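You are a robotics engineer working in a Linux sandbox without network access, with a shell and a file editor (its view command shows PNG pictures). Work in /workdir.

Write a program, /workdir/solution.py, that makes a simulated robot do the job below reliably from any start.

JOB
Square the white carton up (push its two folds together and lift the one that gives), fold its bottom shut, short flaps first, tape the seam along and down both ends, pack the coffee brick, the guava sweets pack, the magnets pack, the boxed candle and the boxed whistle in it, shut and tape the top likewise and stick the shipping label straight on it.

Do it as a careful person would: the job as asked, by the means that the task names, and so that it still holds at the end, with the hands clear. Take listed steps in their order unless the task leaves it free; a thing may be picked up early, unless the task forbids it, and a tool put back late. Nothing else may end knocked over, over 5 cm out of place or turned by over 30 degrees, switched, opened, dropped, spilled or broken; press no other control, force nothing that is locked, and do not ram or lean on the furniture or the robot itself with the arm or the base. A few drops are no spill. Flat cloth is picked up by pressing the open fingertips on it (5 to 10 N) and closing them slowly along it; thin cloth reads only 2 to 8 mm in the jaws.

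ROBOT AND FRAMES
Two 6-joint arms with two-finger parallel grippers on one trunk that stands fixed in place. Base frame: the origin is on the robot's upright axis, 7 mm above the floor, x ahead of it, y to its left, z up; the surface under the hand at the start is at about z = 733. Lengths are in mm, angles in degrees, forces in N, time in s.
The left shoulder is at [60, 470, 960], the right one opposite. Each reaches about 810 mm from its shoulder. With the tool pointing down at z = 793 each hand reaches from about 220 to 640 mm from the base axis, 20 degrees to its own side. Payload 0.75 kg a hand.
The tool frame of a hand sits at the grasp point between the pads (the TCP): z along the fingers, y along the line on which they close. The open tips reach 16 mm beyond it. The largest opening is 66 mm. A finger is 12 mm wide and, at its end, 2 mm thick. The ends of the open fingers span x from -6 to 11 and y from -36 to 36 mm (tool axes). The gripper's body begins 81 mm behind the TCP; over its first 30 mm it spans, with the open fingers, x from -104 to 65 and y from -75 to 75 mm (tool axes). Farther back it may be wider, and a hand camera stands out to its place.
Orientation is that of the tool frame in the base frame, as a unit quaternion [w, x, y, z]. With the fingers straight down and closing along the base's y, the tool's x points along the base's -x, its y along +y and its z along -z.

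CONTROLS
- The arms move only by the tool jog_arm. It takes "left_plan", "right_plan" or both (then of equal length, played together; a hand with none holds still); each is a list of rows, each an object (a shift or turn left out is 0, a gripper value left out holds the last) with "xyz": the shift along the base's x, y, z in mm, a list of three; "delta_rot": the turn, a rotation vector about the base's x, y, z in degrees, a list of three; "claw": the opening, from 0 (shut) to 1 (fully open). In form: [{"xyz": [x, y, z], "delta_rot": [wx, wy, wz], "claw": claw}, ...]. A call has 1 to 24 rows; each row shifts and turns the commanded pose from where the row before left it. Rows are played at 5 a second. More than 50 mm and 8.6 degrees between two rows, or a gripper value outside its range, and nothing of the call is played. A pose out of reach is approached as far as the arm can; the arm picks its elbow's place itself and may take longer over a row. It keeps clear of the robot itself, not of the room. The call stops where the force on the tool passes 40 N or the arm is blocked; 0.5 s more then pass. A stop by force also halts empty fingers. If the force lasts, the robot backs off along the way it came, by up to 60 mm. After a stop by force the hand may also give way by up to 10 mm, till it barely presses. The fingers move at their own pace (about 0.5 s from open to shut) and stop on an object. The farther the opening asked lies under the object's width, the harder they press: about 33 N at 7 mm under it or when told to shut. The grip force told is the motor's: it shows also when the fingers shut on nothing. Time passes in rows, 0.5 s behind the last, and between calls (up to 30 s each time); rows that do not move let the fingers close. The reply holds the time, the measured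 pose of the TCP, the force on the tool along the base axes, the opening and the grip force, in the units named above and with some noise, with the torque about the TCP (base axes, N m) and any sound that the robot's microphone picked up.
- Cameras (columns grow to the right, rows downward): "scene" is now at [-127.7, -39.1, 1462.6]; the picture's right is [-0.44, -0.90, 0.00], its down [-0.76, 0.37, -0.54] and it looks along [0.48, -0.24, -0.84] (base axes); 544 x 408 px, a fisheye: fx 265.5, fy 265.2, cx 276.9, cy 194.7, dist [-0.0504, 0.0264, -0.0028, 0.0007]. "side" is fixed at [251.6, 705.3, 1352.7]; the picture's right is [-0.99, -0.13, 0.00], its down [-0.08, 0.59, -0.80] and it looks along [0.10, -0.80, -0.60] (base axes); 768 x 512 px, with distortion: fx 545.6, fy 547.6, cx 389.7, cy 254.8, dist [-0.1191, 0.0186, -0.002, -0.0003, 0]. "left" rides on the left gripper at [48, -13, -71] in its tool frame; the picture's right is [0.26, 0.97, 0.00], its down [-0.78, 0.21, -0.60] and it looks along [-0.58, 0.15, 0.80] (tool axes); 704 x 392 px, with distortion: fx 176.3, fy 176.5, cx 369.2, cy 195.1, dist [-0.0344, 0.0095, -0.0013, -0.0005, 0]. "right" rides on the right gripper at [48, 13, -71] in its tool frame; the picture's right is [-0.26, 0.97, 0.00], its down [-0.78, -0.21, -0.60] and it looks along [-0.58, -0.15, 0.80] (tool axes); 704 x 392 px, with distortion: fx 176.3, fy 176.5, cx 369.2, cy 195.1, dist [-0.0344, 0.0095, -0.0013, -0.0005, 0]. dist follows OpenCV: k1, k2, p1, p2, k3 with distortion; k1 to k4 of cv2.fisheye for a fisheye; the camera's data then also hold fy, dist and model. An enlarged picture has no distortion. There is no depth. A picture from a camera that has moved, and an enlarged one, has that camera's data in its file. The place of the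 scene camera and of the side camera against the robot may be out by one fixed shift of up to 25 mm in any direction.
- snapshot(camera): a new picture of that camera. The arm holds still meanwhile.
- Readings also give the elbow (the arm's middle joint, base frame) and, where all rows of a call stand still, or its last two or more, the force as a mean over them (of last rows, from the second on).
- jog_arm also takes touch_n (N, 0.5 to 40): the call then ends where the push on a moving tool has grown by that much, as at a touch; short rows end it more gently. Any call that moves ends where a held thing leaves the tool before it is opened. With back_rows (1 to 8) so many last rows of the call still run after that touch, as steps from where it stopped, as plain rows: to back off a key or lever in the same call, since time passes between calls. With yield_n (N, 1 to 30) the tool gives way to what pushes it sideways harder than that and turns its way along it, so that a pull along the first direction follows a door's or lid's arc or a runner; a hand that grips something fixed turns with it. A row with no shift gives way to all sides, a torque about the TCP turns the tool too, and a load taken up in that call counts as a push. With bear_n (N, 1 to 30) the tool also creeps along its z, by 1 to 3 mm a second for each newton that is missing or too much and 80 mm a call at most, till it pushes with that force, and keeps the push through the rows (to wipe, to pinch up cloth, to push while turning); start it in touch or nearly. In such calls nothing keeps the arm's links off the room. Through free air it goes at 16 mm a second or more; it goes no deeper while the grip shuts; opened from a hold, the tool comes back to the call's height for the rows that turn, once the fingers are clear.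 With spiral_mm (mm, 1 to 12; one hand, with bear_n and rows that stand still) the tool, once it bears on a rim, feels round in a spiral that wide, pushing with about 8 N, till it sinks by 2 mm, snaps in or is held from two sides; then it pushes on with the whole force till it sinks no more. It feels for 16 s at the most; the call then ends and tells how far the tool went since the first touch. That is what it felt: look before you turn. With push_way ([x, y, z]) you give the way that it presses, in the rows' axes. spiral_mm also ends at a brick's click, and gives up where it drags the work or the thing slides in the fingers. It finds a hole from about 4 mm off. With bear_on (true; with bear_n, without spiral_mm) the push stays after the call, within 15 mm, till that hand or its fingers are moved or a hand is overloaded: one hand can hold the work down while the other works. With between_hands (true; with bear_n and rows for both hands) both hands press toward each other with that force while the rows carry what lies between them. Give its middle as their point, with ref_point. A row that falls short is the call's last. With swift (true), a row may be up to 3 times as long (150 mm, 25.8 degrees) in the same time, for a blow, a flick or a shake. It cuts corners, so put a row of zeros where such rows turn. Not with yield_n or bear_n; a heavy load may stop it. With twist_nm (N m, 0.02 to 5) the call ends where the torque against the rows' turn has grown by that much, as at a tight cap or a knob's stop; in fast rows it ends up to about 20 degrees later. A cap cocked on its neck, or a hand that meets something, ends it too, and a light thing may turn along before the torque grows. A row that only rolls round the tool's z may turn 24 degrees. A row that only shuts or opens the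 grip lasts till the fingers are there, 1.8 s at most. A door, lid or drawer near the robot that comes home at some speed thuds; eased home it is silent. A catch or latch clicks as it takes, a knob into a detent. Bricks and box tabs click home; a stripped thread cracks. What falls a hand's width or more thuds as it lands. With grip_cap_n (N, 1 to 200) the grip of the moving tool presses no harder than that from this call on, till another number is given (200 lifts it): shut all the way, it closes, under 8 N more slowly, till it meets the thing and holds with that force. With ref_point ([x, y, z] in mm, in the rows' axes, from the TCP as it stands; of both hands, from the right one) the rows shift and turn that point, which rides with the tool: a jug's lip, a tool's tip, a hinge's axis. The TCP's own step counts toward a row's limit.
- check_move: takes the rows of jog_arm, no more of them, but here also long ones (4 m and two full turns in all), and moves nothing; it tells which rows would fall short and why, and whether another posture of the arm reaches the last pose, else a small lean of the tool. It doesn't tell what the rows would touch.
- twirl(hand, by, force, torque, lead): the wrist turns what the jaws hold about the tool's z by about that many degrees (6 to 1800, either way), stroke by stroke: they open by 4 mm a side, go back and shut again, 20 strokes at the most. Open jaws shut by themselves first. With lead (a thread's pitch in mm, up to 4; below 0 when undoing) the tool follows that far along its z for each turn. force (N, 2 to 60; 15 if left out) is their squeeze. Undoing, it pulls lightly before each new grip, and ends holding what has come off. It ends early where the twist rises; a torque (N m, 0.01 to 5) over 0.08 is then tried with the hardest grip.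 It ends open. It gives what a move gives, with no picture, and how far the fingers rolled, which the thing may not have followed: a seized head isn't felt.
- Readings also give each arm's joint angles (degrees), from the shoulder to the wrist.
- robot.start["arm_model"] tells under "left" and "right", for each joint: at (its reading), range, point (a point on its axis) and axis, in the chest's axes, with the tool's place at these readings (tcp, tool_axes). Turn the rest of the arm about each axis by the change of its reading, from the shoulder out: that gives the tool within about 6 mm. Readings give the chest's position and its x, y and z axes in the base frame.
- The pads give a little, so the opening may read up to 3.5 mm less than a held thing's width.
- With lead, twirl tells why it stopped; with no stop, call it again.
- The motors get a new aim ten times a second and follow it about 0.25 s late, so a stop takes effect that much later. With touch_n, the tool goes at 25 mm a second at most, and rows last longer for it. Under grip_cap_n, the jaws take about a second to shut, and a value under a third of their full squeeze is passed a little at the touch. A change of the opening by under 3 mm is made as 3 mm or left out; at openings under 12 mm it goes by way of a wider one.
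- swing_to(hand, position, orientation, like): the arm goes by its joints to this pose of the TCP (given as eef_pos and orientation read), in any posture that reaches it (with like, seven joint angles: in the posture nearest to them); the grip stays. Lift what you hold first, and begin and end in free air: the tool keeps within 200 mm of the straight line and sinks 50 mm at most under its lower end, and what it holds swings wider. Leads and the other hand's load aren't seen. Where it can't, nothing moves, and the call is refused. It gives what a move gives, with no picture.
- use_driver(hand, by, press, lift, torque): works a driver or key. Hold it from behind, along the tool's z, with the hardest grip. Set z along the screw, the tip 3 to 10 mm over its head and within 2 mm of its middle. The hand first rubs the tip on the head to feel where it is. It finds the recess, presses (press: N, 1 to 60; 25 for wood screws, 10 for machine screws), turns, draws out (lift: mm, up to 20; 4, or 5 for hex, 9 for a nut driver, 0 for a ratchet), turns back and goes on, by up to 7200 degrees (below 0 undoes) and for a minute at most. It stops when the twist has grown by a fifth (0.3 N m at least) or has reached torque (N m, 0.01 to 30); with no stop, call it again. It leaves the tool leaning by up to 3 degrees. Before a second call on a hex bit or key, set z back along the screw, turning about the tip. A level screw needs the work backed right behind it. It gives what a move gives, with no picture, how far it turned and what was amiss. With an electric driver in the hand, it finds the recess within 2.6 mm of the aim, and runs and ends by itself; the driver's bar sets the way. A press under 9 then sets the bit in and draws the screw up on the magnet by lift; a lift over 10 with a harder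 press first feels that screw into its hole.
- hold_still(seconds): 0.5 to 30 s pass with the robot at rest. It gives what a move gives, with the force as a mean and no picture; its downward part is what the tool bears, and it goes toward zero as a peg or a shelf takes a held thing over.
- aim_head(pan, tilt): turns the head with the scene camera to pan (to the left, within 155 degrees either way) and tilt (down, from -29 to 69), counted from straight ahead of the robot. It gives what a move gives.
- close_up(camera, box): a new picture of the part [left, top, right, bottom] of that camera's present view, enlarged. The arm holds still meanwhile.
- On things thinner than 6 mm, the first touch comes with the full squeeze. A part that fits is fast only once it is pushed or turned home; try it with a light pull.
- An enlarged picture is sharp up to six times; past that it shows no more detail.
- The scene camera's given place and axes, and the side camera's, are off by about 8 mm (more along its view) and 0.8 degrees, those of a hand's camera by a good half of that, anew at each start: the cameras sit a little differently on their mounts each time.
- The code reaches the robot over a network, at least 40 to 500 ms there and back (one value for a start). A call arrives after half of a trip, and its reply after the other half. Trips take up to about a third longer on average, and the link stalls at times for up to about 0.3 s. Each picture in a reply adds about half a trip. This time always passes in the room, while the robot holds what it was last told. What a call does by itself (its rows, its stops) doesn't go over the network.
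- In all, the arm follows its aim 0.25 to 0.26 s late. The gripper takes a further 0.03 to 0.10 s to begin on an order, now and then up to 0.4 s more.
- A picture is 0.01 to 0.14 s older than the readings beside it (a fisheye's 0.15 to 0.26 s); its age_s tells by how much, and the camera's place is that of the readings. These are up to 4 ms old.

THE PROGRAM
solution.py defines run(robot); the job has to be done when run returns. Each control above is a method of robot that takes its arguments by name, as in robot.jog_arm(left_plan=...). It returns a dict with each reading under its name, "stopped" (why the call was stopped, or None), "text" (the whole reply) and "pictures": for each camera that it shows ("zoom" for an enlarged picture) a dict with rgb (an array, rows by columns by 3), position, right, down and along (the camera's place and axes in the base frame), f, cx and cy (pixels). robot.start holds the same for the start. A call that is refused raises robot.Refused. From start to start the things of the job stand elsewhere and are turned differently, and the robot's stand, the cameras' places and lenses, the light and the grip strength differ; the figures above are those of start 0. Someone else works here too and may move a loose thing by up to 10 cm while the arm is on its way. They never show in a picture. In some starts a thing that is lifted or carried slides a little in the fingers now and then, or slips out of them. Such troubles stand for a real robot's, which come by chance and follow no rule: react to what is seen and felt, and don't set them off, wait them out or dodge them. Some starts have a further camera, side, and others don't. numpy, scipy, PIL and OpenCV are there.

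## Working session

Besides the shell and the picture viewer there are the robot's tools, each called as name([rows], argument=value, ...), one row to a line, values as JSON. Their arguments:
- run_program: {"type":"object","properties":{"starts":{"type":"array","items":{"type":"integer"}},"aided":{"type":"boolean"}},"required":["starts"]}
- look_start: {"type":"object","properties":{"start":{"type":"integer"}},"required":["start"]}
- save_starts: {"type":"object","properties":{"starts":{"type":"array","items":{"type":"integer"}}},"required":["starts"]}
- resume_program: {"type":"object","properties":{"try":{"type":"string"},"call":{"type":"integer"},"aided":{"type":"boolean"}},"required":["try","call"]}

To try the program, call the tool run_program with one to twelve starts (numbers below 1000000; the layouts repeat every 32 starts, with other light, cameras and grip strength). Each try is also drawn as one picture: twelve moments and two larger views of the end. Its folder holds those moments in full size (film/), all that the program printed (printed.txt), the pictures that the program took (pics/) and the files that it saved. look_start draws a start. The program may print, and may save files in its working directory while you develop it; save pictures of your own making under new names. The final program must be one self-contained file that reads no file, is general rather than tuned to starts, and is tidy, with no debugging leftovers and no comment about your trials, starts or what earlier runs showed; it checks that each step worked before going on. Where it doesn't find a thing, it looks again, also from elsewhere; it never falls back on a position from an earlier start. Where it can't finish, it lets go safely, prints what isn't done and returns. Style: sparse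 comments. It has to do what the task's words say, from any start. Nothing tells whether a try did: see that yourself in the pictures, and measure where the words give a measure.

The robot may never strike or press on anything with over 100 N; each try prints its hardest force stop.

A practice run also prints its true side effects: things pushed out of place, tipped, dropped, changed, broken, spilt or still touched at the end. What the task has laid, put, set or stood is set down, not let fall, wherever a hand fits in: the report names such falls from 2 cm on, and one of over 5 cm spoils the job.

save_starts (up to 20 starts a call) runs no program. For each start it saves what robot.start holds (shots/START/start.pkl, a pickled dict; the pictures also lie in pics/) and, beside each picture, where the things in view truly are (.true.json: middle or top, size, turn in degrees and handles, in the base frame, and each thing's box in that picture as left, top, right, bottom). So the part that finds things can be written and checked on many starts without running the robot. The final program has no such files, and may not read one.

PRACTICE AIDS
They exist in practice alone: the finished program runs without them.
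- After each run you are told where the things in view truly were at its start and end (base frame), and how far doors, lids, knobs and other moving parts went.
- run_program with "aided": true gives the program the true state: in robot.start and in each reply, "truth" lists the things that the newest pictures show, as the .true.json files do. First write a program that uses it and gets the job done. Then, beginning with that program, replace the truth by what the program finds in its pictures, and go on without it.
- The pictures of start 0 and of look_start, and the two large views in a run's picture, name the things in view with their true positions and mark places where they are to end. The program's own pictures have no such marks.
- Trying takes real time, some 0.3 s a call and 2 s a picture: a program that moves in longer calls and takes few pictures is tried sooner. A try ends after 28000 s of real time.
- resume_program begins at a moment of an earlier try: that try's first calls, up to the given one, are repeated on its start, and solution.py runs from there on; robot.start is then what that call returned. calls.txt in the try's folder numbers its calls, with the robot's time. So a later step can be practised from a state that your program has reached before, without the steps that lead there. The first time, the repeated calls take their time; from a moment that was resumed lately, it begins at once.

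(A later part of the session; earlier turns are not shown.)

run_program(starts=[228,229,230,231,232,233,234,235,236,237,238,239])

```text
start 228: the program ran to its end; ended at 1240 s after 630 calls; force stops 0; side effects: none; picture: runs/134_start228/film.png
truly, at the start (base frame, mm): white carton middle [412.0, 122.0, 740.0], turned -87.0 degrees; coffee brick middle [292.0, 342.0, 757.0], turned -87.0 degrees; white carton inside top [368.0, 120.0, 827.0], turned -87.0 degrees; guava sweets pack middle [397.0, 394.0, 754.0], turned 153.0 degrees; magnets pack middle [502.0, 347.0, 751.0], turned 97.0 degrees; boxed candle middle [602.0, 362.0, 758.0], turned 78.0 degrees; boxed whistle middle [617.0, 106.0, 756.0], turned 170.0 degrees; shipping label middle [637.0, -93.0, 814.0], turned -87.0 degrees; white carton back bottom flap middle [326.0, -52.0, 750.0], turned to 0.0 degrees (shut 90.0, open 0.0); white carton right bottom flap middle [332.0, -87.0, 743.0], turned to -0.0 degrees (shut 90.0, open 0.0); white carton front bottom flap middle [319.0, 118.0, 740.0], turned to 0.0 degrees (shut 90.0, open 0.0); white carton back wall middle [420.0, -48.0, 750.0], turned to 178.0 degrees (shut 90.0, open 0.0); white carton left bottom flap middle [321.0, 153.0, 747.0], turned to 0.0 degrees (shut 90.0, open 0.0); white carton right wall middle [422.0, -83.0, 743.0], turned to 2.0 degrees (shut 90.0, open 0.0); white carton left wall middle [411.0, 157.0, 747.0], turned to 2.0 degrees (shut 90.0, open 0.0); white carton back top flap middle [514.0, -43.0, 750.0], turned to 0.0 degrees (shut 90.0, open 0.0)
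truly, at the end (base frame, mm): white carton middle [426.0, 73.0, 791.0], turned -70.0 degrees; white carton inside top [344.0, 44.0, 746.0], turned -70.0 degrees; guava sweets pack middle [394.0, 2.0, 761.0], turned 110.0 degrees; magnets pack middle [355.0, 109.0, 794.0], turned 109.0 degrees; boxed candle middle [288.0, 85.0, 765.0], turned 109.0 degrees; boxed whistle middle [318.0, -4.0, 762.0], turned 114.0 degrees; shipping label middle [310.0, 29.0, 844.0], turned 19.0 degrees; red tape gun middle [465.0, -315.0, 768.0], turned 14.0 degrees
truly, parts that move: white carton back bottom flap turns from 90 (shut) to 0 (open) degrees: 0 at the start, -1.1 to 90.3 on the way, 90 at the end; white carton right bottom flap turns from 90 (shut) to 0 (open) degrees: -0 at the start, -0 to 121.7 on the way, 89.7 at the end; white carton front bottom flap turns from 90 (shut) to 0 (open) degrees: 0 at the start, -2.3 to 90.3 on the way, 90 at the end; white carton back wall turns from 90 (shut) to 0 (open) degrees: 178 at the start, 85.6 to 178 on the way, 91.9 at the end; white carton left bottom flap turns from 90 (shut) to 0 (open) degrees: 0 at the start, 0 to 94.8 on the way, 89.7 at the end; white carton right wall turns from 90 (shut) to 0 (open) degrees: 2 at the start, 2 to 94.4 on the way, 88.1 at the end; white carton left wall turns from 90 (shut) to 0 (open) degrees: 2 at the start, 2 to 94.5 on the way, 88.1 at the end; white carton back top flap turns from 90 (shut) to 0 (open) degrees: 0 at the start, -0.3 to 90.3 on the way, 90.2 at the end

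start 229: the program ran to its end; ended at 1334 s after 627 calls; force stops 0; side effects: none; picture: runs/134_start229/film.png
truly, at the start (base frame, mm): white carton middle [432.0, 76.0, 745.0], turned -104.0 degrees; coffee brick middle [257.0, 254.0, 761.0], turned -72.0 degrees; white carton inside top [389.0, 87.0, 832.0], turned -104.0 degrees; guava sweets pack middle [354.0, 299.0, 758.0], turned -85.0 degrees; magnets pack middle [448.0, 320.0, 755.0], turned 92.0 degrees; boxed candle middle [555.0, 293.0, 762.0], turned -5.0 degrees; boxed whistle middle [655.0, 120.0, 760.0], turned 178.0 degrees; shipping label middle [657.0, -150.0, 819.0], turned -63.0 degrees; white carton back bottom flap middle [301.0, -67.0, 755.0], turned to 0.0 degrees (shut 90.0, open 0.0); white carton back wall middle [392.0, -89.0, 755.0], turned to 178.0 degrees (shut 90.0, open 0.0); white carton front bottom flap middle [341.0, 98.0, 745.0], turned to 0.0 degrees (shut 90.0, open 0.0); white carton left bottom flap middle [353.0, 132.0, 752.0], turned to 0.0 degrees (shut 90.0, open 0.0); white carton back top flap middle [484.0, -111.0, 755.0], turned to 0.0 degrees (shut 90.0, open 0.0); white carton left wall middle [441.0, 110.0, 752.0], turned to 2.0 degrees (shut 90.0, open 0.0); white carton front top flap middle [524.0, 54.0, 745.0], turned to 0.0 degrees (shut 90.0, open 0.0); white carton left top flap middle [528.0, 89.0, 752.0], turned to 0.0 degrees (shut 90.0, open 0.0)
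truly, at the end (base frame, mm): white carton middle [464.0, -24.0, 796.0], turned -71.0 degrees; coffee brick middle [400.0, 10.0, 768.0], turned 109.0 degrees; white carton inside top [382.0, -53.0, 751.0], turned -71.0 degrees; guava sweets pack middle [434.0, -95.0, 765.0], turned -73.0 degrees; magnets pack middle [398.0, 7.0, 798.0], turned 108.0 degrees; boxed candle middle [333.0, -14.0, 769.0], turned -72.0 degrees; boxed whistle middle [363.0, -105.0, 767.0], turned 118.0 degrees; shipping label middle [341.0, -69.0, 848.0], turned 18.0 degrees; red tape gun middle [521.0, -416.0, 772.0], turned 17.0 degrees
truly, parts that move: white carton back bottom flap turns from 90 (shut) to 0 (open) degrees: 0 at the start, -1.1 to 90.3 on the way, 90 at the end; white carton back wall turns from 90 (shut) to 0 (open) degrees: 178 at the start, 86.6 to 178 on the way, 92.1 at the end; white carton front bottom flap turns from 90 (shut) to 0 (open) degrees: 0 at the start, -2.6 to 90.3 on the way, 90 at the end; white carton left bottom flap turns from 90 (shut) to 0 (open) degrees: 0 at the start, 0 to 94.2 on the way, 89.7 at the end; white carton back top flap turns from 90 (shut) to 0 (open) degrees: 0 at the start, -0.6 to 90.1 on the way, 90.1 at the end; white carton left wall turns from 90 (shut) to 0 (open) degrees: 2 at the start, 2 to 93.4 on the way, 87.9 at the end; white carton front top flap turns from 90 (shut) to 0 (open) degrees: 0 at the start, -2.2 to 90.3 on the way, 90.1 at the end; white carton left top flap turns from 90 (shut) to 0 (open) degrees: 0 at the start, -1.6 to 91.9 on the way, 89.9 at the end

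start 230: the program ran to its end; ended at 1470 s after 688 calls; force stops 0; side effects: none; picture: runs/134_start230/film.png
truly, at the start (base frame, mm): white carton middle [367.0, -22.0, 749.0], turned -102.0 degrees; coffee brick middle [280.0, 219.0, 765.0], turned -96.0 degrees; white carton inside top [324.0, -12.0, 836.0], turned -102.0 degrees; guava sweets pack middle [403.0, 204.0, 762.0], turned -138.0 degrees; magnets pack middle [595.0, -43.0, 759.0], turned 10.0 degrees; boxed candle middle [577.0, 147.0, 766.0], turned 48.0 degrees; boxed whistle middle [560.0, -132.0, 764.0], turned -111.0 degrees; shipping label middle [513.0, -284.0, 822.0], turned -119.0 degrees; white carton back wall middle [331.0, -188.0, 759.0], turned to 178.0 degrees (shut 90.0, open 0.0); white carton back bottom flap middle [239.0, -168.0, 759.0], turned to 0.0 degrees (shut 90.0, open 0.0); white carton back top flap middle [422.0, -208.0, 759.0], turned to 0.0 degrees (shut 90.0, open 0.0); white carton left wall middle [375.0, 12.0, 756.0], turned to 2.0 degrees (shut 90.0, open 0.0); white carton front bottom flap middle [276.0, -2.0, 749.0], turned to 0.0 degrees (shut 90.0, open 0.0); white carton front top flap middle [459.0, -42.0, 749.0], turned to 0.0 degrees (shut 90.0, open 0.0); white carton left bottom flap middle [287.0, 32.0, 756.0], turned to 0.0 degrees (shut 90.0, open 0.0); white carton left top flap middle [463.0, -7.0, 756.0], turned to 0.0 degrees (shut 90.0, open 0.0)
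truly, at the end (base frame, mm): white carton middle [429.0, 43.0, 800.0], turned -71.0 degrees; coffee brick middle [364.0, 82.0, 772.0], turned 109.0 degrees; white carton inside top [347.0, 15.0, 755.0], turned -71.0 degrees; guava sweets pack middle [397.0, -28.0, 769.0], turned -70.0 degrees; magnets pack middle [362.0, 78.0, 802.0], turned 110.0 degrees; boxed candle middle [296.0, 53.0, 773.0], turned -74.0 degrees; boxed whistle middle [327.0, -40.0, 771.0], turned -67.0 degrees; shipping label middle [312.0, -2.0, 852.0], turned 19.0 degrees; red tape gun middle [417.0, -507.0, 776.0], turned -13.0 degrees; label feeder middle [536.0, -297.0, 785.0], turned -119.0 degrees
truly, parts that move: white carton back wall turns from 90 (shut) to 0 (open) degrees: 178 at the start, 85.7 to 178 on the way, 92.3 at the end; white carton back bottom flap turns from 90 (shut) to 0 (open) degrees: 0 at the start, -1.1 to 90.3 on the way, 90 at the end; white carton back top flap turns from 90 (shut) to 0 (open) degrees: 0 at the start, 0 to 90.3 on the way, 90.2 at the end; white carton left wall turns from 90 (shut) to 0 (open) degrees: 2 at the start, 2 to 94.3 on the way, 87.7 at the end; white carton front bottom flap turns from 90 (shut) to 0 (open) degrees: 0 at the start, -2.2 to 90.3 on the way, 90 at the end; white carton front top flap turns from 90 (shut) to 0 (open) degrees: 0 at the start, -1.8 to 90.3 on the way, 90.2 at the end; white carton left bottom flap turns from 90 (shut) to 0 (open) degrees: 0 at the start, 0 to 93.1 on the way, 89.7 at the end; white carton left top flap turns from 90 (shut) to 0 (open) degrees: 0 at the start, -1.5 to 95.1 on the way, 89.9 at the end

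start 231: the program ran to its end; ended at 1277 s after 684 calls; force stops 0; side effects: none; picture: runs/134_start231/film.png
truly, at the start (base frame, mm): white carton middle [378.0, -9.0, 734.0], turned -107.0 degrees; coffee brick middle [476.0, 196.0, 750.0], turned 130.0 degrees; white carton inside top [336.0, 4.0, 821.0], turned -107.0 degrees; guava sweets pack middle [369.0, 274.0, 747.0], turned 95.0 degrees; magnets pack middle [520.0, 314.0, 744.0], turned -114.0 degrees; boxed candle middle [644.0, 247.0, 751.0], turned 12.0 degrees; boxed whistle middle [601.0, 32.0, 749.0], turned 16.0 degrees; shipping label middle [532.0, -239.0, 808.0], turned -97.0 degrees; white carton back wall middle [328.0, -172.0, 744.0], turned to 178.0 degrees (shut 90.0, open 0.0); white carton left wall middle [389.0, 24.0, 741.0], turned to 2.0 degrees (shut 90.0, open 0.0); white carton front bottom flap middle [289.0, 19.0, 734.0], turned to 0.0 degrees (shut 90.0, open 0.0); white carton left bottom flap middle [303.0, 51.0, 741.0], turned to 0.0 degrees (shut 90.0, open 0.0); white carton back bottom flap middle [238.0, -143.0, 744.0], turned to 0.0 degrees (shut 90.0, open 0.0); white carton front top flap middle [468.0, -37.0, 734.0], turned to 0.0 degrees (shut 90.0, open 0.0); white carton left top flap middle [475.0, -3.0, 741.0], turned to 0.0 degrees (shut 90.0, open 0.0); white carton back top flap middle [417.0, -200.0, 744.0], turned to 0.0 degrees (shut 90.0, open 0.0)
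truly, at the end (base frame, mm): white carton middle [437.0, 45.0, 785.0], turned -68.0 degrees; coffee brick middle [364.0, 77.0, 757.0], turned -69.0 degrees; white carton inside top [357.0, 13.0, 740.0], turned -68.0 degrees; guava sweets pack middle [410.0, -26.0, 754.0], turned 112.0 degrees; magnets pack middle [372.0, 78.0, 787.0], turned 113.0 degrees; boxed candle middle [301.0, 42.0, 758.0], turned 110.0 degrees; boxed whistle middle [341.0, -40.0, 756.0], turned 119.0 degrees; shipping label middle [320.0, -5.0, 837.0], turned 22.0 degrees; red tape gun middle [349.0, -458.0, 761.0], turned -9.0 degrees
truly, parts that move: white carton back wall turns from 90 (shut) to 0 (open) degrees: 178 at the start, 82.8 to 178 on the way, 91.4 at the end; white carton left wall turns from 90 (shut) to 0 (open) degrees: 2 at the start, 2 to 97.2 on the way, 88.6 at the end; white carton front bottom flap turns from 90 (shut) to 0 (open) degrees: 0 at the start, -1.7 to 90.3 on the way, 90 at the end; white carton left bottom flap turns from 90 (shut) to 0 (open) degrees: 0 at the start, 0 to 93.2 on the way, 89.7 at the end; white carton back bottom flap turns from 90 (shut) to 0 (open) degrees: 0 at the start, -1.2 to 90.3 on the way, 90 at the end; white carton front top flap turns from 90 (shut) to 0 (open) degrees: 0 at the start, -2.8 to 90.3 on the way, 90.2 at the end; white carton left top flap turns from 90 (shut) to 0 (open) degrees: 0 at the start, -0.6 to 93.9 on the way, 89.9 at the end; white carton back top flap turns from 90 (shut) to 0 (open) degrees: 0 at the start, -0.5 to 90.3 on the way, 90.2 at the end

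start 232: the program ran to its end; ended at 1554 s after 790 calls; force stops 2, the hardest at 40 N; side effects: none; picture: runs/134_start232/film.png
truly, at the start (base frame, mm): coffee brick middle [373.0, 130.0, 760.0], turned 121.0 degrees; white carton inside top [342.0, -72.0, 830.0], turned -113.0 degrees; guava sweets pack middle [550.0, 207.0, 757.0], turned -16.0 degrees; magnets pack middle [652.0, -105.0, 754.0], turned 58.0 degrees; boxed candle middle [672.0, 167.0, 761.0], turned 29.0 degrees; boxed whistle middle [554.0, 35.0, 759.0], turned 74.0 degrees; shipping label middle [616.0, -365.0, 817.0], turned -108.0 degrees; white carton back wall middle [318.0, -246.0, 753.0], turned to 178.0 degrees (shut 90.0, open 0.0); white carton back top flap middle [405.0, -282.0, 753.0], turned to 0.0 degrees (shut 90.0, open 0.0); white carton front top flap middle [470.0, -125.0, 743.0], turned to 0.0 degrees (shut 90.0, open 0.0); white carton left wall middle [397.0, -56.0, 750.0], turned to 2.0 degrees (shut 90.0, open 0.0); white carton back bottom flap middle [231.0, -210.0, 753.0], turned to 0.0 degrees (shut 90.0, open 0.0); white carton left top flap middle [480.0, -91.0, 750.0], turned to 0.0 degrees (shut 90.0, open 0.0); white carton front bottom flap middle [297.0, -53.0, 743.0], turned to 0.0 degrees (shut 90.0, open 0.0); white carton left bottom flap middle [314.0, -22.0, 750.0], turned to 0.0 degrees (shut 90.0, open 0.0); label feeder middle [640.0, -373.0, 779.0], turned -108.0 degrees
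truly, at the end (base frame, mm): white carton middle [485.0, -48.0, 794.0], turned -72.0 degrees; coffee brick middle [422.0, -13.0, 767.0], turned -72.0 degrees; white carton inside top [402.0, -74.0, 749.0], turned -72.0 degrees; guava sweets pack middle [452.0, -115.0, 764.0], turned -72.0 degrees; magnets pack middle [427.0, -13.0, 797.0], turned -72.0 degrees; boxed candle middle [354.0, -42.0, 768.0], turned 107.0 degrees; boxed whistle middle [383.0, -127.0, 766.0], turned -64.0 degrees; shipping label middle [369.0, -90.0, 847.0], turned 18.0 degrees; red tape gun middle [382.0, -513.0, 771.0], turned -9.0 degrees; white carton right top flap middle [426.0, -153.0, 841.0], turned to 90.0 degrees (shut 90.0, open 0.0)
truly, parts that move: white carton back wall turns from 90 (shut) to 0 (open) degrees: 178 at the start, 83.1 to 178 on the way, 92.3 at the end; white carton back top flap turns from 90 (shut) to 0 (open) degrees: 0 at the start, -0.8 to 90.3 on the way, 90.2 at the end; white carton front top flap turns from 90 (shut) to 0 (open) degrees: 0 at the start, -2 to 90.3 on the way, 90.2 at the end; white carton left wall turns from 90 (shut) to 0 (open) degrees: 2 at the start, 2 to 96.9 on the way, 87.7 at the end; white carton back bottom flap turns from 90 (shut) to 0 (open) degrees: 0 at the start, -1.1 to 90.3 on the way, 90 at the end; white carton left top flap turns from 90 (shut) to 0 (open) degrees: 0 at the start, 0 to 94.6 on the way, 90 at the end; white carton front bottom flap turns from 90 (shut) to 0 (open) degrees: 0 at the start, -1.7 to 90.3 on the way, 90 at the end; white carton left bottom flap turns from 90 (shut) to 0 (open) degrees: 0 at the start, 0 to 94.9 on the way, 89.7 at the end

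start 233: the program ran to its end; ended at 1301 s after 691 calls; force stops 0; side effects: none; picture: runs/134_start233/film.png
truly, at the start (base frame, mm): white carton middle [329.0, -108.0, 734.0], turned -70.0 degrees; coffee brick middle [248.0, 98.0, 750.0], turned -83.0 degrees; white carton inside top [287.0, -124.0, 821.0], turned -70.0 degrees; guava sweets pack middle [362.0, 123.0, 747.0], turned 88.0 degrees; magnets pack middle [347.0, 266.0, 744.0], turned -8.0 degrees; boxed candle middle [502.0, 135.0, 751.0], turned -149.0 degrees; boxed whistle middle [558.0, -18.0, 749.0], turned -110.0 degrees; shipping label middle [681.0, -309.0, 807.0], turned -70.0 degrees; white carton back wall middle [388.0, -268.0, 744.0], turned to 178.0 degrees (shut 90.0, open 0.0); white carton back bottom flap middle [300.0, -300.0, 744.0], turned to 0.0 degrees (shut 90.0, open 0.0); white carton back top flap middle [476.0, -235.0, 744.0], turned to 0.0 degrees (shut 90.0, open 0.0); white carton left top flap middle [401.0, -44.0, 741.0], turned to 0.0 degrees (shut 90.0, open 0.0); white carton front bottom flap middle [241.0, -141.0, 734.0], turned to 0.0 degrees (shut 90.0, open 0.0); white carton left wall middle [317.0, -75.0, 741.0], turned to 2.0 degrees (shut 90.0, open 0.0); white carton front top flap middle [417.0, -76.0, 734.0], turned to 0.0 degrees (shut 90.0, open 0.0); white carton left bottom flap middle [233.0, -107.0, 741.0], turned to 0.0 degrees (shut 90.0, open 0.0)
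truly, at the end (base frame, mm): white carton middle [453.0, -51.0, 784.0], turned -72.0 degrees; coffee brick middle [388.0, -13.0, 757.0], turned 111.0 degrees; white carton inside top [370.0, -78.0, 740.0], turned -72.0 degrees; guava sweets pack middle [421.0, -123.0, 754.0], turned 108.0 degrees; boxed whistle middle [351.0, -130.0, 756.0], turned 116.0 degrees; shipping label middle [332.0, -93.0, 837.0], turned 18.0 degrees; white carton right top flap middle [394.0, -156.0, 831.0], turned to 89.9 degrees (shut 90.0, open 0.0); white carton right wall middle [408.0, -196.0, 785.0], turned to 88.2 degrees (shut 90.0, open 0.0)
truly, parts that move: white carton back wall turns from 90 (shut) to 0 (open) degrees: 178 at the start, 91.4 to 178 on the way, 91.8 at the end; white carton back bottom flap turns from 90 (shut) to 0 (open) degrees: 0 at the start, -1 to 90.3 on the way, 90 at the end; white carton back top flap turns from 90 (shut) to 0 (open) degrees: 0 at the start, -0.6 to 90.3 on the way, 90.2 at the end; white carton left top flap turns from 90 (shut) to 0 (open) degrees: 0 at the start, 0 to 93.8 on the way, 89.9 at the end; white carton front bottom flap turns from 90 (shut) to 0 (open) degrees: 0 at the start, -2.7 to 90.3 on the way, 90 at the end; white carton left wall turns from 90 (shut) to 0 (open) degrees: 2 at the start, 2 to 88.6 on the way, 88.2 at the end; white carton front top flap turns from 90 (shut) to 0 (open) degrees: 0 at the start, -1.4 to 90.3 on the way, 90.1 at the end; white carton left bottom flap turns from 90 (shut) to 0 (open) degrees: 0 at the start, 0 to 95.2 on the way, 89.7 at the end

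start 234: the program ran to its end; ended at 1298 s after 705 calls; force stops 0; side effects: none; picture: runs/134_start234/film.png
truly, at the start (base frame, mm): white carton middle [303.0, 73.0, 741.0], turned -64.0 degrees; coffee brick middle [242.0, 323.0, 758.0], turned -76.0 degrees; white carton inside top [263.0, 54.0, 828.0], turned -64.0 degrees; guava sweets pack middle [359.0, 272.0, 755.0], turned -9.0 degrees; magnets pack middle [571.0, 12.0, 752.0], turned 57.0 degrees; boxed candle middle [523.0, 150.0, 759.0], turned -161.0 degrees; boxed whistle middle [524.0, 295.0, 757.0], turned 56.0 degrees; shipping label middle [598.0, -163.0, 815.0], turned -122.0 degrees; white carton left top flap middle [368.0, 144.0, 748.0], turned to 0.0 degrees (shut 90.0, open 0.0); white carton front top flap middle [387.0, 114.0, 741.0], turned to 0.0 degrees (shut 90.0, open 0.0); white carton left wall middle [288.0, 105.0, 748.0], turned to 2.0 degrees (shut 90.0, open 0.0); white carton left bottom flap middle [207.0, 65.0, 748.0], turned to 0.0 degrees (shut 90.0, open 0.0); white carton front bottom flap middle [218.0, 32.0, 741.0], turned to 0.0 degrees (shut 90.0, open 0.0); white carton back top flap middle [462.0, -39.0, 751.0], turned to 0.0 degrees (shut 90.0, open 0.0); leaflet middle [761.0, 158.0, 872.0], turned -88.0 degrees; red tape gun middle [501.0, -344.0, 769.0], turned 3.0 degrees
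truly, at the end (base frame, mm): white carton middle [431.0, 134.0, 792.0], turned -67.0 degrees; coffee brick middle [365.0, 165.0, 765.0], turned 113.0 degrees; white carton inside top [351.0, 100.0, 747.0], turned -67.0 degrees; guava sweets pack middle [413.0, 57.0, 762.0], turned 110.0 degrees; magnets pack middle [361.0, 162.0, 795.0], turned 113.0 degrees; boxed candle middle [293.0, 136.0, 766.0], turned 111.0 degrees; boxed whistle middle [337.0, 52.0, 764.0], turned 118.0 degrees; shipping label middle [322.0, 84.0, 845.0], turned 23.0 degrees; white carton left top flap middle [322.0, 170.0, 839.0], turned to 90.0 degrees (shut 90.0, open 0.0); white carton left wall middle [304.0, 209.0, 792.0], turned to 87.9 degrees (shut 90.0, open 0.0); red tape gun middle [495.0, -339.0, 769.0], turned 2.0 degrees
truly, parts that move: white carton left top flap turns from 90 (shut) to 0 (open) degrees: 0 at the start, 0 to 96 on the way, 90 at the end; white carton front top flap turns from 90 (shut) to 0 (open) degrees: 0 at the start, -2.4 to 90.3 on the way, 90.2 at the end; white carton left wall turns from 90 (shut) to 0 (open) degrees: 2 at the start, 2 to 98.6 on the way, 87.9 at the end; white carton left bottom flap turns from 90 (shut) to 0 (open) degrees: 0 at the start, 0 to 95.3 on the way, 89.7 at the end; white carton front bottom flap turns from 90 (shut) to 0 (open) degrees: 0 at the start, -1.8 to 90.3 on the way, 90 at the end; white carton back top flap turns from 90 (shut) to 0 (open) degrees: 0 at the start, -1.1 to 90.3 on the way, 90.2 at the end; white carton right bottom flap turns from 90 (shut) to 0 (open) degrees: -0 at the start, -0 to 125.3 on the way, 89.7 at the end; white carton right wall turns from 90 (shut) to 0 (open) degrees: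 2 at the start, 2 to 93.1 on the way, 87.9 at the end

start 235: the program ran to its end; ended at 1492 s after 700 calls; force stops 0; side effects: none; picture: runs/134_start235/film.png
truly, at the start (base frame, mm): coffee brick middle [264.0, 232.0, 757.0], turned 108.0 degrees; white carton inside top [317.0, -52.0, 827.0], turned -87.0 degrees; guava sweets pack middle [381.0, 145.0, 754.0], turned -125.0 degrees; magnets pack middle [593.0, -33.0, 751.0], turned 29.0 degrees; boxed candle middle [530.0, 261.0, 758.0], turned -11.0 degrees; boxed whistle middle [581.0, -148.0, 756.0], turned -122.0 degrees; shipping label middle [586.0, -265.0, 814.0], turned -87.0 degrees; white carton back wall middle [369.0, -220.0, 751.0], turned to 178.0 degrees (shut 90.0, open 0.0); white carton left wall middle [360.0, -15.0, 748.0], turned to 2.0 degrees (shut 90.0, open 0.0); white carton front bottom flap middle [267.0, -54.0, 741.0], turned to 0.0 degrees (shut 90.0, open 0.0); white carton back bottom flap middle [275.0, -224.0, 751.0], turned to 0.0 degrees (shut 90.0, open 0.0); white carton left bottom flap middle [270.0, -19.0, 748.0], turned to 0.0 degrees (shut 90.0, open 0.0); white carton right wall middle [371.0, -255.0, 744.0], turned to 2.0 degrees (shut 90.0, open 0.0); white carton right bottom flap middle [281.0, -259.0, 744.0], turned to -0.0 degrees (shut 90.0, open 0.0); white carton front top flap middle [455.0, -46.0, 741.0], turned to 0.0 degrees (shut 90.0, open 0.0); white carton back top flap middle [463.0, -215.0, 751.0], turned to 0.0 degrees (shut 90.0, open 0.0)
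truly, at the end (base frame, mm): white carton middle [450.0, -51.0, 791.0], turned -71.0 degrees; coffee brick middle [381.0, -16.0, 764.0], turned -72.0 degrees; white carton inside top [368.0, -79.0, 747.0], turned -71.0 degrees; guava sweets pack middle [417.0, -120.0, 761.0], turned -70.0 degrees; magnets pack middle [382.0, -18.0, 794.0], turned 110.0 degrees; boxed candle middle [314.0, -43.0, 765.0], turned -71.0 degrees; boxed whistle middle [349.0, -131.0, 763.0], turned 117.0 degrees; shipping label middle [331.0, -95.0, 844.0], turned 19.0 degrees; red tape gun middle [417.0, -481.0, 768.0], turned 13.0 degrees; white carton right top flap middle [393.0, -157.0, 838.0], turned to 89.9 degrees (shut 90.0, open 0.0); white carton right wall middle [408.0, -197.0, 791.0], turned to 87.7 degrees (shut 90.0, open 0.0)
truly, parts that move: white carton back wall turns from 90 (shut) to 0 (open) degrees: 178 at the start, 85.2 to 178 on the way, 92.3 at the end; white carton left wall turns from 90 (shut) to 0 (open) degrees: 2 at the start, 2 to 94.9 on the way, 87.7 at the end; white carton front bottom flap turns from 90 (shut) to 0 (open) degrees: 0 at the start, -2.1 to 90.3 on the way, 90 at the end; white carton back bottom flap turns from 90 (shut) to 0 (open) degrees: 0 at the start, -1.1 to 90.3 on the way, 90 at the end; white carton left bottom flap turns from 90 (shut) to 0 (open) degrees: 0 at the start, 0 to 94.6 on the way, 89.7 at the end; white carton right wall turns from 90 (shut) to 0 (open) degrees: 2 at the start, 2 to 94.8 on the way, 87.7 at the end; white carton right bottom flap turns from 90 (shut) to 0 (open) degrees: -0 at the start, -0 to 121.2 on the way, 89.7 at the end; white carton front top flap turns from 90 (shut) to 0 (open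) degrees: 0 at the start, -1.4 to 90.3 on the way, 90.1 at the end

start 236: the program ran to its end; ended at 1435 s after 791 calls; force stops 0; side effects: none; picture: runs/134_start236/film.png
truly, at the start (base frame, mm): white carton middle [340.0, -211.0, 740.0], turned -110.0 degrees; coffee brick middle [266.0, 66.0, 756.0], turned -103.0 degrees; white carton inside top [298.0, -196.0, 826.0], turned -110.0 degrees; guava sweets pack middle [370.0, 64.0, 753.0], turned 152.0 degrees; magnets pack middle [504.0, 181.0, 750.0], turned -166.0 degrees; boxed candle middle [518.0, 39.0, 757.0], turned 136.0 degrees; boxed whistle middle [536.0, -272.0, 755.0], turned -9.0 degrees; shipping label middle [441.0, -425.0, 813.0], turned -114.0 degrees; white carton back top flap middle [371.0, -403.0, 750.0], turned to 0.0 degrees (shut 90.0, open 0.0); white carton back wall middle [282.0, -371.0, 750.0], turned to 178.0 degrees (shut 90.0, open 0.0); label feeder middle [465.0, -435.0, 775.0], turned -114.0 degrees; white carton back bottom flap middle [194.0, -339.0, 750.0], turned to 0.0 degrees (shut 90.0, open 0.0); white carton front top flap middle [429.0, -243.0, 740.0], turned to 0.0 degrees (shut 90.0, open 0.0); white carton left top flap middle [437.0, -209.0, 747.0], turned to 0.0 degrees (shut 90.0, open 0.0); white carton left wall middle [352.0, -178.0, 747.0], turned to 2.0 degrees (shut 90.0, open 0.0); white carton front bottom flap middle [252.0, -179.0, 740.0], turned to 0.0 degrees (shut 90.0, open 0.0)
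truly, at the end (base frame, mm): white carton middle [455.0, -43.0, 790.0], turned -69.0 degrees; coffee brick middle [390.0, -10.0, 763.0], turned 113.0 degrees; white carton inside top [374.0, -74.0, 746.0], turned -69.0 degrees; guava sweets pack middle [423.0, -116.0, 760.0], turned 109.0 degrees; magnets pack middle [388.0, -11.0, 793.0], turned 111.0 degrees; boxed candle middle [320.0, -36.0, 764.0], turned 107.0 degrees; boxed whistle middle [352.0, -124.0, 762.0], turned 111.0 degrees; shipping label middle [335.0, -90.0, 843.0], turned 21.0 degrees; label feeder middle [464.0, -436.0, 775.0], turned -113.0 degrees; red tape gun middle [303.0, -646.0, 767.0], turned 11.0 degrees; white carton right top flap middle [402.0, -151.0, 837.0], turned to 89.9 degrees (shut 90.0, open 0.0); white carton right wall middle [418.0, -191.0, 790.0], turned to 88.0 degrees (shut 90.0, open 0.0)
truly, parts that move: white carton back top flap turns from 90 (shut) to 0 (open) degrees: 0 at the start, 0 to 90.3 on the way, 90.2 at the end; white carton back wall turns from 90 (shut) to 0 (open) degrees: 178 at the start, 81.5 to 178 on the way, 92 at the end; white carton back bottom flap turns from 90 (shut) to 0 (open) degrees: 0 at the start, -1.2 to 90.3 on the way, 90 at the end; white carton front top flap turns from 90 (shut) to 0 (open) degrees: 0 at the start, -2.4 to 90.3 on the way, 90.2 at the end; white carton left top flap turns from 90 (shut) to 0 (open) degrees: 0 at the start, 0 to 94.8 on the way, 89.9 at the end; white carton left wall turns from 90 (shut) to 0 (open) degrees: 2 at the start, 2 to 98.5 on the way, 88 at the end; white carton front bottom flap turns from 90 (shut) to 0 (open) degrees: 0 at the start, -2.1 to 90.3 on the way, 90 at the end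; white carton left bottom flap turns from 90 (shut) to 0 (open) degrees: 0 at the start, 0 to 94.5 on the way, 89.7 at the end

start 237: the program ran to its end; ended at 1358 s after 687 calls; force stops 0; side effects: none; picture: runs/134_start237/film.png
truly, at the start (base frame, mm): white carton middle [338.0, 54.0, 751.0], turned -94.0 degrees; coffee brick middle [377.0, 244.0, 767.0], turned -154.0 degrees; white carton inside top [294.0, 57.0, 837.0], turned -94.0 degrees; guava sweets pack middle [368.0, 372.0, 764.0], turned -53.0 degrees; magnets pack middle [590.0, 253.0, 761.0], turned -165.0 degrees; boxed candle middle [551.0, 155.0, 768.0], turned 152.0 degrees; boxed whistle middle [566.0, 63.0, 766.0], turned -109.0 degrees; shipping label middle [537.0, -185.0, 824.0], turned -94.0 degrees; white carton back wall middle [327.0, -115.0, 760.0], turned to 178.0 degrees (shut 90.0, open 0.0); white carton back top flap middle [420.0, -122.0, 760.0], turned to 0.0 degrees (shut 90.0, open 0.0); white carton back bottom flap middle [233.0, -109.0, 760.0], turned to 0.0 degrees (shut 90.0, open 0.0); white carton front top flap middle [432.0, 48.0, 751.0], turned to 0.0 degrees (shut 90.0, open 0.0); white carton left wall middle [341.0, 89.0, 757.0], turned to 2.0 degrees (shut 90.0, open 0.0); white carton left top flap middle [431.0, 83.0, 757.0], turned to 0.0 degrees (shut 90.0, open 0.0); white carton front bottom flap middle [245.0, 61.0, 751.0], turned to 0.0 degrees (shut 90.0, open 0.0); white carton left bottom flap middle [251.0, 95.0, 757.0], turned to 0.0 degrees (shut 90.0, open 0.0)
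truly, at the end (base frame, mm): white carton middle [434.0, 45.0, 801.0], turned -70.0 degrees; coffee brick middle [369.0, 77.0, 774.0], turned 111.0 degrees; white carton inside top [352.0, 15.0, 757.0], turned -70.0 degrees; guava sweets pack middle [405.0, -25.0, 771.0], turned -70.0 degrees; magnets pack middle [371.0, 74.0, 804.0], turned -70.0 degrees; boxed candle middle [302.0, 49.0, 775.0], turned -70.0 degrees; boxed whistle middle [336.0, -38.0, 773.0], turned -61.0 degrees; shipping label middle [319.0, -3.0, 854.0], turned 20.0 degrees; red tape gun middle [353.0, -376.0, 778.0], turned 8.0 degrees
truly, parts that move: white carton back wall turns from 90 (shut) to 0 (open) degrees: 178 at the start, 84.4 to 178 on the way, 92.3 at the end; white carton back top flap turns from 90 (shut) to 0 (open) degrees: 0 at the start, 0 to 90.3 on the way, 90.2 at the end; white carton back bottom flap turns from 90 (shut) to 0 (open) degrees: 0 at the start, -1.5 to 90.3 on the way, 90 at the end; white carton front top flap turns from 90 (shut) to 0 (open) degrees: 0 at the start, -2.1 to 90.3 on the way, 90.2 at the end; white carton left wall turns from 90 (shut) to 0 (open) degrees: 2 at the start, 2 to 95.6 on the way, 87.7 at the end; white carton left top flap turns from 90 (shut) to 0 (open) degrees: 0 at the start, 0 to 93.8 on the way, 89.9 at the end; white carton front bottom flap turns from 90 (shut) to 0 (open) degrees: 0 at the start, -2.3 to 90.3 on the way, 90 at the end; white carton left bottom flap turns from 90 (shut) to 0 (open) degrees: 0 at the start, 0 to 93.6 on the way, 89.7 at the end

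start 238: the program ran to its end; ended at 1301 s after 659 calls; force stops 0; side effects: boxed candle was let fall 3 cm into its place; picture: runs/134_start238/film.png
truly, at the start (base frame, mm): coffee brick middle [288.0, 119.0, 748.0], turned -52.0 degrees; white carton inside top [312.0, -91.0, 819.0], turned -71.0 degrees; guava sweets pack middle [642.0, 125.0, 745.0], turned -77.0 degrees; magnets pack middle [502.0, 127.0, 742.0], turned -2.0 degrees; boxed candle middle [611.0, -129.0, 749.0], turned 23.0 degrees; boxed whistle middle [548.0, 39.0, 747.0], turned -99.0 degrees; shipping label middle [739.0, -249.0, 805.0], turned -99.0 degrees; white carton front bottom flap middle [266.0, -107.0, 732.0], turned to 0.0 degrees (shut 90.0, open 0.0); white carton back bottom flap middle [320.0, -268.0, 742.0], turned to 0.0 degrees (shut 90.0, open 0.0); white carton left bottom flap middle [258.0, -72.0, 739.0], turned to 0.0 degrees (shut 90.0, open 0.0); white carton back wall middle [409.0, -238.0, 742.0], turned to 178.0 degrees (shut 90.0, open 0.0); white carton left wall middle [343.0, -44.0, 739.0], turned to 2.0 degrees (shut 90.0, open 0.0); white carton right bottom flap middle [335.0, -300.0, 735.0], turned to -0.0 degrees (shut 90.0, open 0.0); white carton right wall middle [420.0, -272.0, 735.0], turned to 2.0 degrees (shut 90.0, open 0.0); white carton front top flap middle [444.0, -47.0, 732.0], turned to 0.0 degrees (shut 90.0, open 0.0); white carton left top flap middle [429.0, -15.0, 739.0], turned to 0.0 degrees (shut 90.0, open 0.0)
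truly, at the end (base frame, mm): white carton middle [465.0, -55.0, 783.0], turned -73.0 degrees; coffee brick middle [395.0, -17.0, 755.0], turned -73.0 degrees; white carton inside top [382.0, -81.0, 738.0], turned -73.0 degrees; guava sweets pack middle [435.0, -126.0, 752.0], turned -71.0 degrees; magnets pack middle [402.0, -17.0, 785.0], turned 107.0 degrees; boxed candle middle [329.0, -33.0, 756.0], turned 108.0 degrees; boxed whistle middle [354.0, -137.0, 754.0], turned -59.0 degrees; shipping label middle [347.0, -98.0, 835.0], turned 17.0 degrees; red tape gun middle [559.0, -524.0, 759.0], turned 21.0 degrees; white carton right top flap middle [405.0, -159.0, 830.0], turned to 89.9 degrees (shut 90.0, open 0.0); white carton right wall middle [420.0, -200.0, 783.0], turned to 87.7 degrees (shut 90.0, open 0.0)
truly, parts that move: white carton front bottom flap turns from 90 (shut) to 0 (open) degrees: 0 at the start, -1.7 to 90.3 on the way, 90 at the end; white carton back bottom flap turns from 90 (shut) to 0 (open) degrees: 0 at the start, -1.1 to 90.3 on the way, 90 at the end; white carton left bottom flap turns from 90 (shut) to 0 (open) degrees: 0 at the start, 0 to 93.9 on the way, 89.7 at the end; white carton back wall turns from 90 (shut) to 0 (open) degrees: 178 at the start, 82.6 to 178 on the way, 92.3 at the end; white carton left wall turns from 90 (shut) to 0 (open) degrees: 2 at the start, 2 to 97.4 on the way, 87.7 at the end; white carton right bottom flap turns from 90 (shut) to 0 (open) degrees: -0 at the start, -0 to 124 on the way, 89.7 at the end; white carton right wall turns from 90 (shut) to 0 (open) degrees: 2 at the start, 2 to 97.4 on the way, 87.7 at the end; white carton front top flap turns from 90 (shut) to 0 (open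) degrees: 0 at the start, -1 to 90.3 on the way, 90.1 at the end

start 239: the program ran to its end; ended at 1466 s after 676 calls; force stops 0; side effects: none; picture: runs/134_start239/film.png
truly, at the start (base frame, mm): white carton middle [365.0, -4.0, 732.0], turned -88.0 degrees; coffee brick middle [278.0, 235.0, 748.0], turned -88.0 degrees; white carton inside top [320.0, -6.0, 819.0], turned -88.0 degrees; guava sweets pack middle [497.0, 278.0, 745.0], turned -152.0 degrees; magnets pack middle [368.0, 197.0, 742.0], turned 140.0 degrees; boxed candle middle [555.0, 166.0, 749.0], turned -136.0 degrees; boxed whistle middle [571.0, -3.0, 747.0], turned 55.0 degrees; shipping label middle [630.0, -228.0, 806.0], turned -113.0 degrees; white carton left wall middle [363.0, 31.0, 739.0], turned to 2.0 degrees (shut 90.0, open 0.0); white carton left top flap middle [453.0, 35.0, 739.0], turned to 0.0 degrees (shut 90.0, open 0.0); white carton left bottom flap middle [273.0, 27.0, 739.0], turned to 0.0 degrees (shut 90.0, open 0.0); white carton back bottom flap middle [278.0, -178.0, 742.0], turned to 0.0 degrees (shut 90.0, open 0.0); white carton front bottom flap middle [271.0, -8.0, 732.0], turned to 0.0 degrees (shut 90.0, open 0.0); white carton front top flap middle [458.0, 0.0, 732.0], turned to 0.0 degrees (shut 90.0, open 0.0); white carton back wall middle [372.0, -174.0, 742.0], turned to 178.0 degrees (shut 90.0, open 0.0); white carton back top flap middle [466.0, -170.0, 742.0], turned to 0.0 degrees (shut 90.0, open 0.0)
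truly, at the end (base frame, mm): white carton middle [441.0, 38.0, 783.0], turned -75.0 degrees; coffee brick middle [377.0, 78.0, 755.0], turned 106.0 degrees; white carton inside top [357.0, 16.0, 738.0], turned -75.0 degrees; guava sweets pack middle [407.0, -30.0, 752.0], turned -76.0 degrees; magnets pack middle [377.0, 75.0, 785.0], turned 106.0 degrees; boxed candle middle [308.0, 62.0, 757.0], turned -76.0 degrees; boxed whistle middle [334.0, -31.0, 754.0], turned -69.0 degrees; shipping label middle [321.0, 2.0, 835.0], turned 15.0 degrees; red tape gun middle [519.0, -462.0, 759.0], turned 18.0 degrees
truly, parts that move: white carton left wall turns from 90 (shut) to 0 (open) degrees: 2 at the start, 2 to 95.3 on the way, 87.7 at the end; white carton left top flap turns from 90 (shut) to 0 (open) degrees: 0 at the start, -1.5 to 95.2 on the way, 90 at the end; white carton left bottom flap turns from 90 (shut) to 0 (open) degrees: 0 at the start, 0 to 94.5 on the way, 89.7 at the end; white carton back bottom flap turns from 90 (shut) to 0 (open) degrees: 0 at the start, -1.1 to 90.3 on the way, 90 at the end; white carton front bottom flap turns from 90 (shut) to 0 (open) degrees: 0 at the start, -1.9 to 90.3 on the way, 90 at the end; white carton front top flap turns from 90 (shut) to 0 (open) degrees: 0 at the start, -0.4 to 90.3 on the way, 90.1 at the end; white carton back wall turns from 90 (shut) to 0 (open) degrees: 178 at the start, 84.7 to 178 on the way, 92.3 at the end; white carton back top flap turns from 90 (shut) to 0 (open) degrees: 0 at the start, -0.7 to 90.3 on the way, 90.2 at the end
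```

```bash
cd /workdir && for d in runs/134_start*; do echo "$d: $(wc -c < $d/printed.txt) bytes: $(head -c 200 $d/printed.txt)"; done; ls runs/134_start228 runs/134_start228/film; cat tools/mont.py; cmp solution.py final_v2.py && echo same
```

```text
runs/134_start228: 0 bytes: 
runs/134_start229: 0 bytes: 
runs/134_start230: 0 bytes: 
runs/134_start231: 0 bytes: 
runs/134_start232: 0 bytes: 
runs/134_start233: 0 bytes: 
runs/134_start234: 0 bytes: 
runs/134_start235: 0 bytes: 
runs/134_start236: 0 bytes: 
runs/134_start237: 0 bytes: 
runs/134_start238: 0 bytes: 
runs/134_start239: 0 bytes: 
runs/134_start228:
calls.txt
film
film.png
pics
printed.txt
solution.py

runs/134_start228/film:
00_0s.png
01_43s.png
02_92s.png
03_132s.png
04_187s.png
05_294s.png
06_409s.png
07_639s.png
08_748s.png
09_877s.png
10_1082s.png
11_1240s.png
import sys,glob,cv2,numpy as np,os
def mont(files,out,cols=3,w=520):
    ims=[]
    for f in files:
        im=cv2.imread(f) if isinstance(f,str) else f
        s=w/im.shape[1]; im=cv2.resize(im,None,fx=s,fy=s,interpolation=cv2.INTER_AREA if s<1 else cv2.INTER_CUBIC)
        if isinstance(f,str): cv2.putText(im,os.path.basename(f)[:-4],(4,16),0,0.5,(0,255,255),1)
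        ims.append(im[:,:w])
    rows=[]
    for i in range(0,len(ims),cols):
        r=ims[i:i+cols]; h=max(x.shape[0] for x in r)
        row=np.zeros((h,w*cols,3),np.uint8)
        for j,x in enumerate(r): row[:x.shape[0],j*w:j*w+x.shape[1]]=x
        rows.append(row)
    cv2.imwrite(out,np.vstack(rows))
if __name__=='__main__':
    mont(sys.argv[3:],'/workdir/view/m.png',int(sys.argv[1]),int(sys.argv[2]))
same
```

View /workdir/runs/134_start233/film.png

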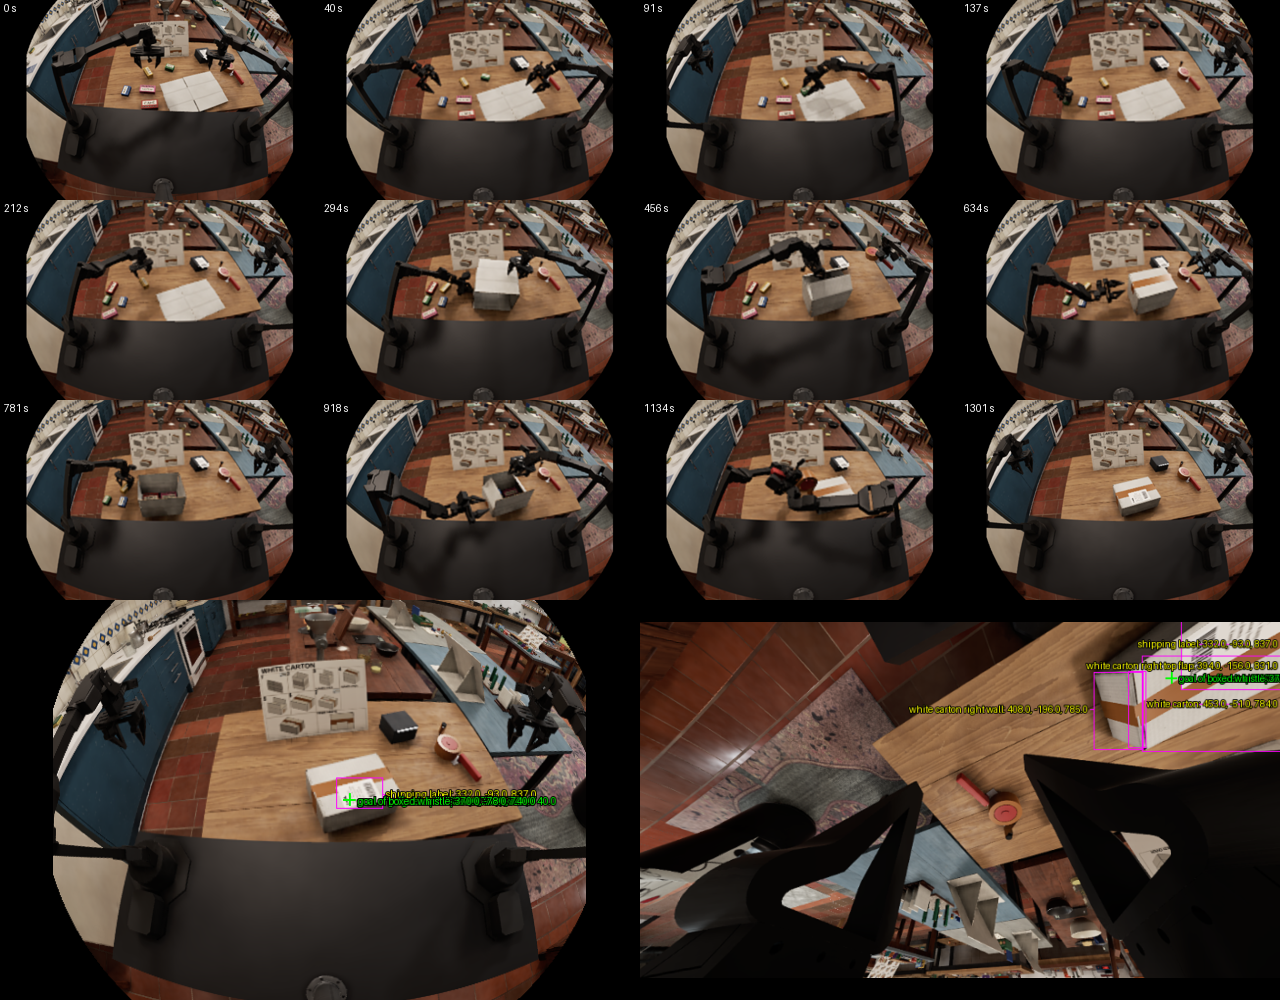

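```bash
cd /workdir && ls runs/134_start233/pics | wc -l; ls runs/134_start233/pics | sed -n '1,6p;200,206p'; grep -n "" runs/134_start233/calls.txt | sed -n '455,500p' | cut -c1-130
```

```text
372
000_left.json
000_left.png
000_right.json
000_right.png
000_scene.json
000_scene.png
379_zoom.png
380_zoom.json
380_zoom.png
381_zoom.json
381_zoom.png
382_zoom.json
382_zoom.png
455:455 838.1 s jog_arm
456:456 839.5 s jog_arm
457:457 843.1 s jog_arm
458:458 843.2 s close_up
459:459 843.3 s close_up
460:460 848.9 s jog_arm
461:461 849.7 s jog_arm
462:462 849.8 s close_up
463:463 849.9 s snapshot
464:464 851.6 s jog_arm
465:465 852.6 s jog_arm
466:466 853.6 s jog_arm
467:467 854.6 s jog_arm
468:468 855.6 s jog_arm
469:469 855.7 s close_up
470:470 855.8 s snapshot
471:471 857.8 s jog_arm
472:472 859.8 s jog_arm
473:473 861.5 s jog_arm
474:474 861.6 s close_up
475:475 867.4 s jog_arm
476:476 869.0 s jog_arm
477:477 870.0 s jog_arm
478:478 871.0 s jog_arm
479:479 871.0 s close_up
480:480 871.2 s snapshot
481:481 874.3 s jog_arm
482:482 876.3 s jog_arm
483:483 877.5 s jog_arm
484:484 880.5 s jog_arm
485:485 880.6 s close_up
486:486 880.7 s snapshot
487:487 885.2 s jog_arm
488:488 885.3 s close_up
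489:489 887.2 s jog_arm
490:490 888.8 s jog_arm
491:491 893.8 s jog_arm
492:492 895.6 s jog_arm
493:493 897.2 s jog_arm
494:494 897.3 s close_up
495:495 901.5 s jog_arm
496:496 901.6 s close_up
497:497 907.1 s jog_arm
498:498 909.1 s jog_arm
499:499 909.2 s close_up
500:500 912.8 s jog_arm
```

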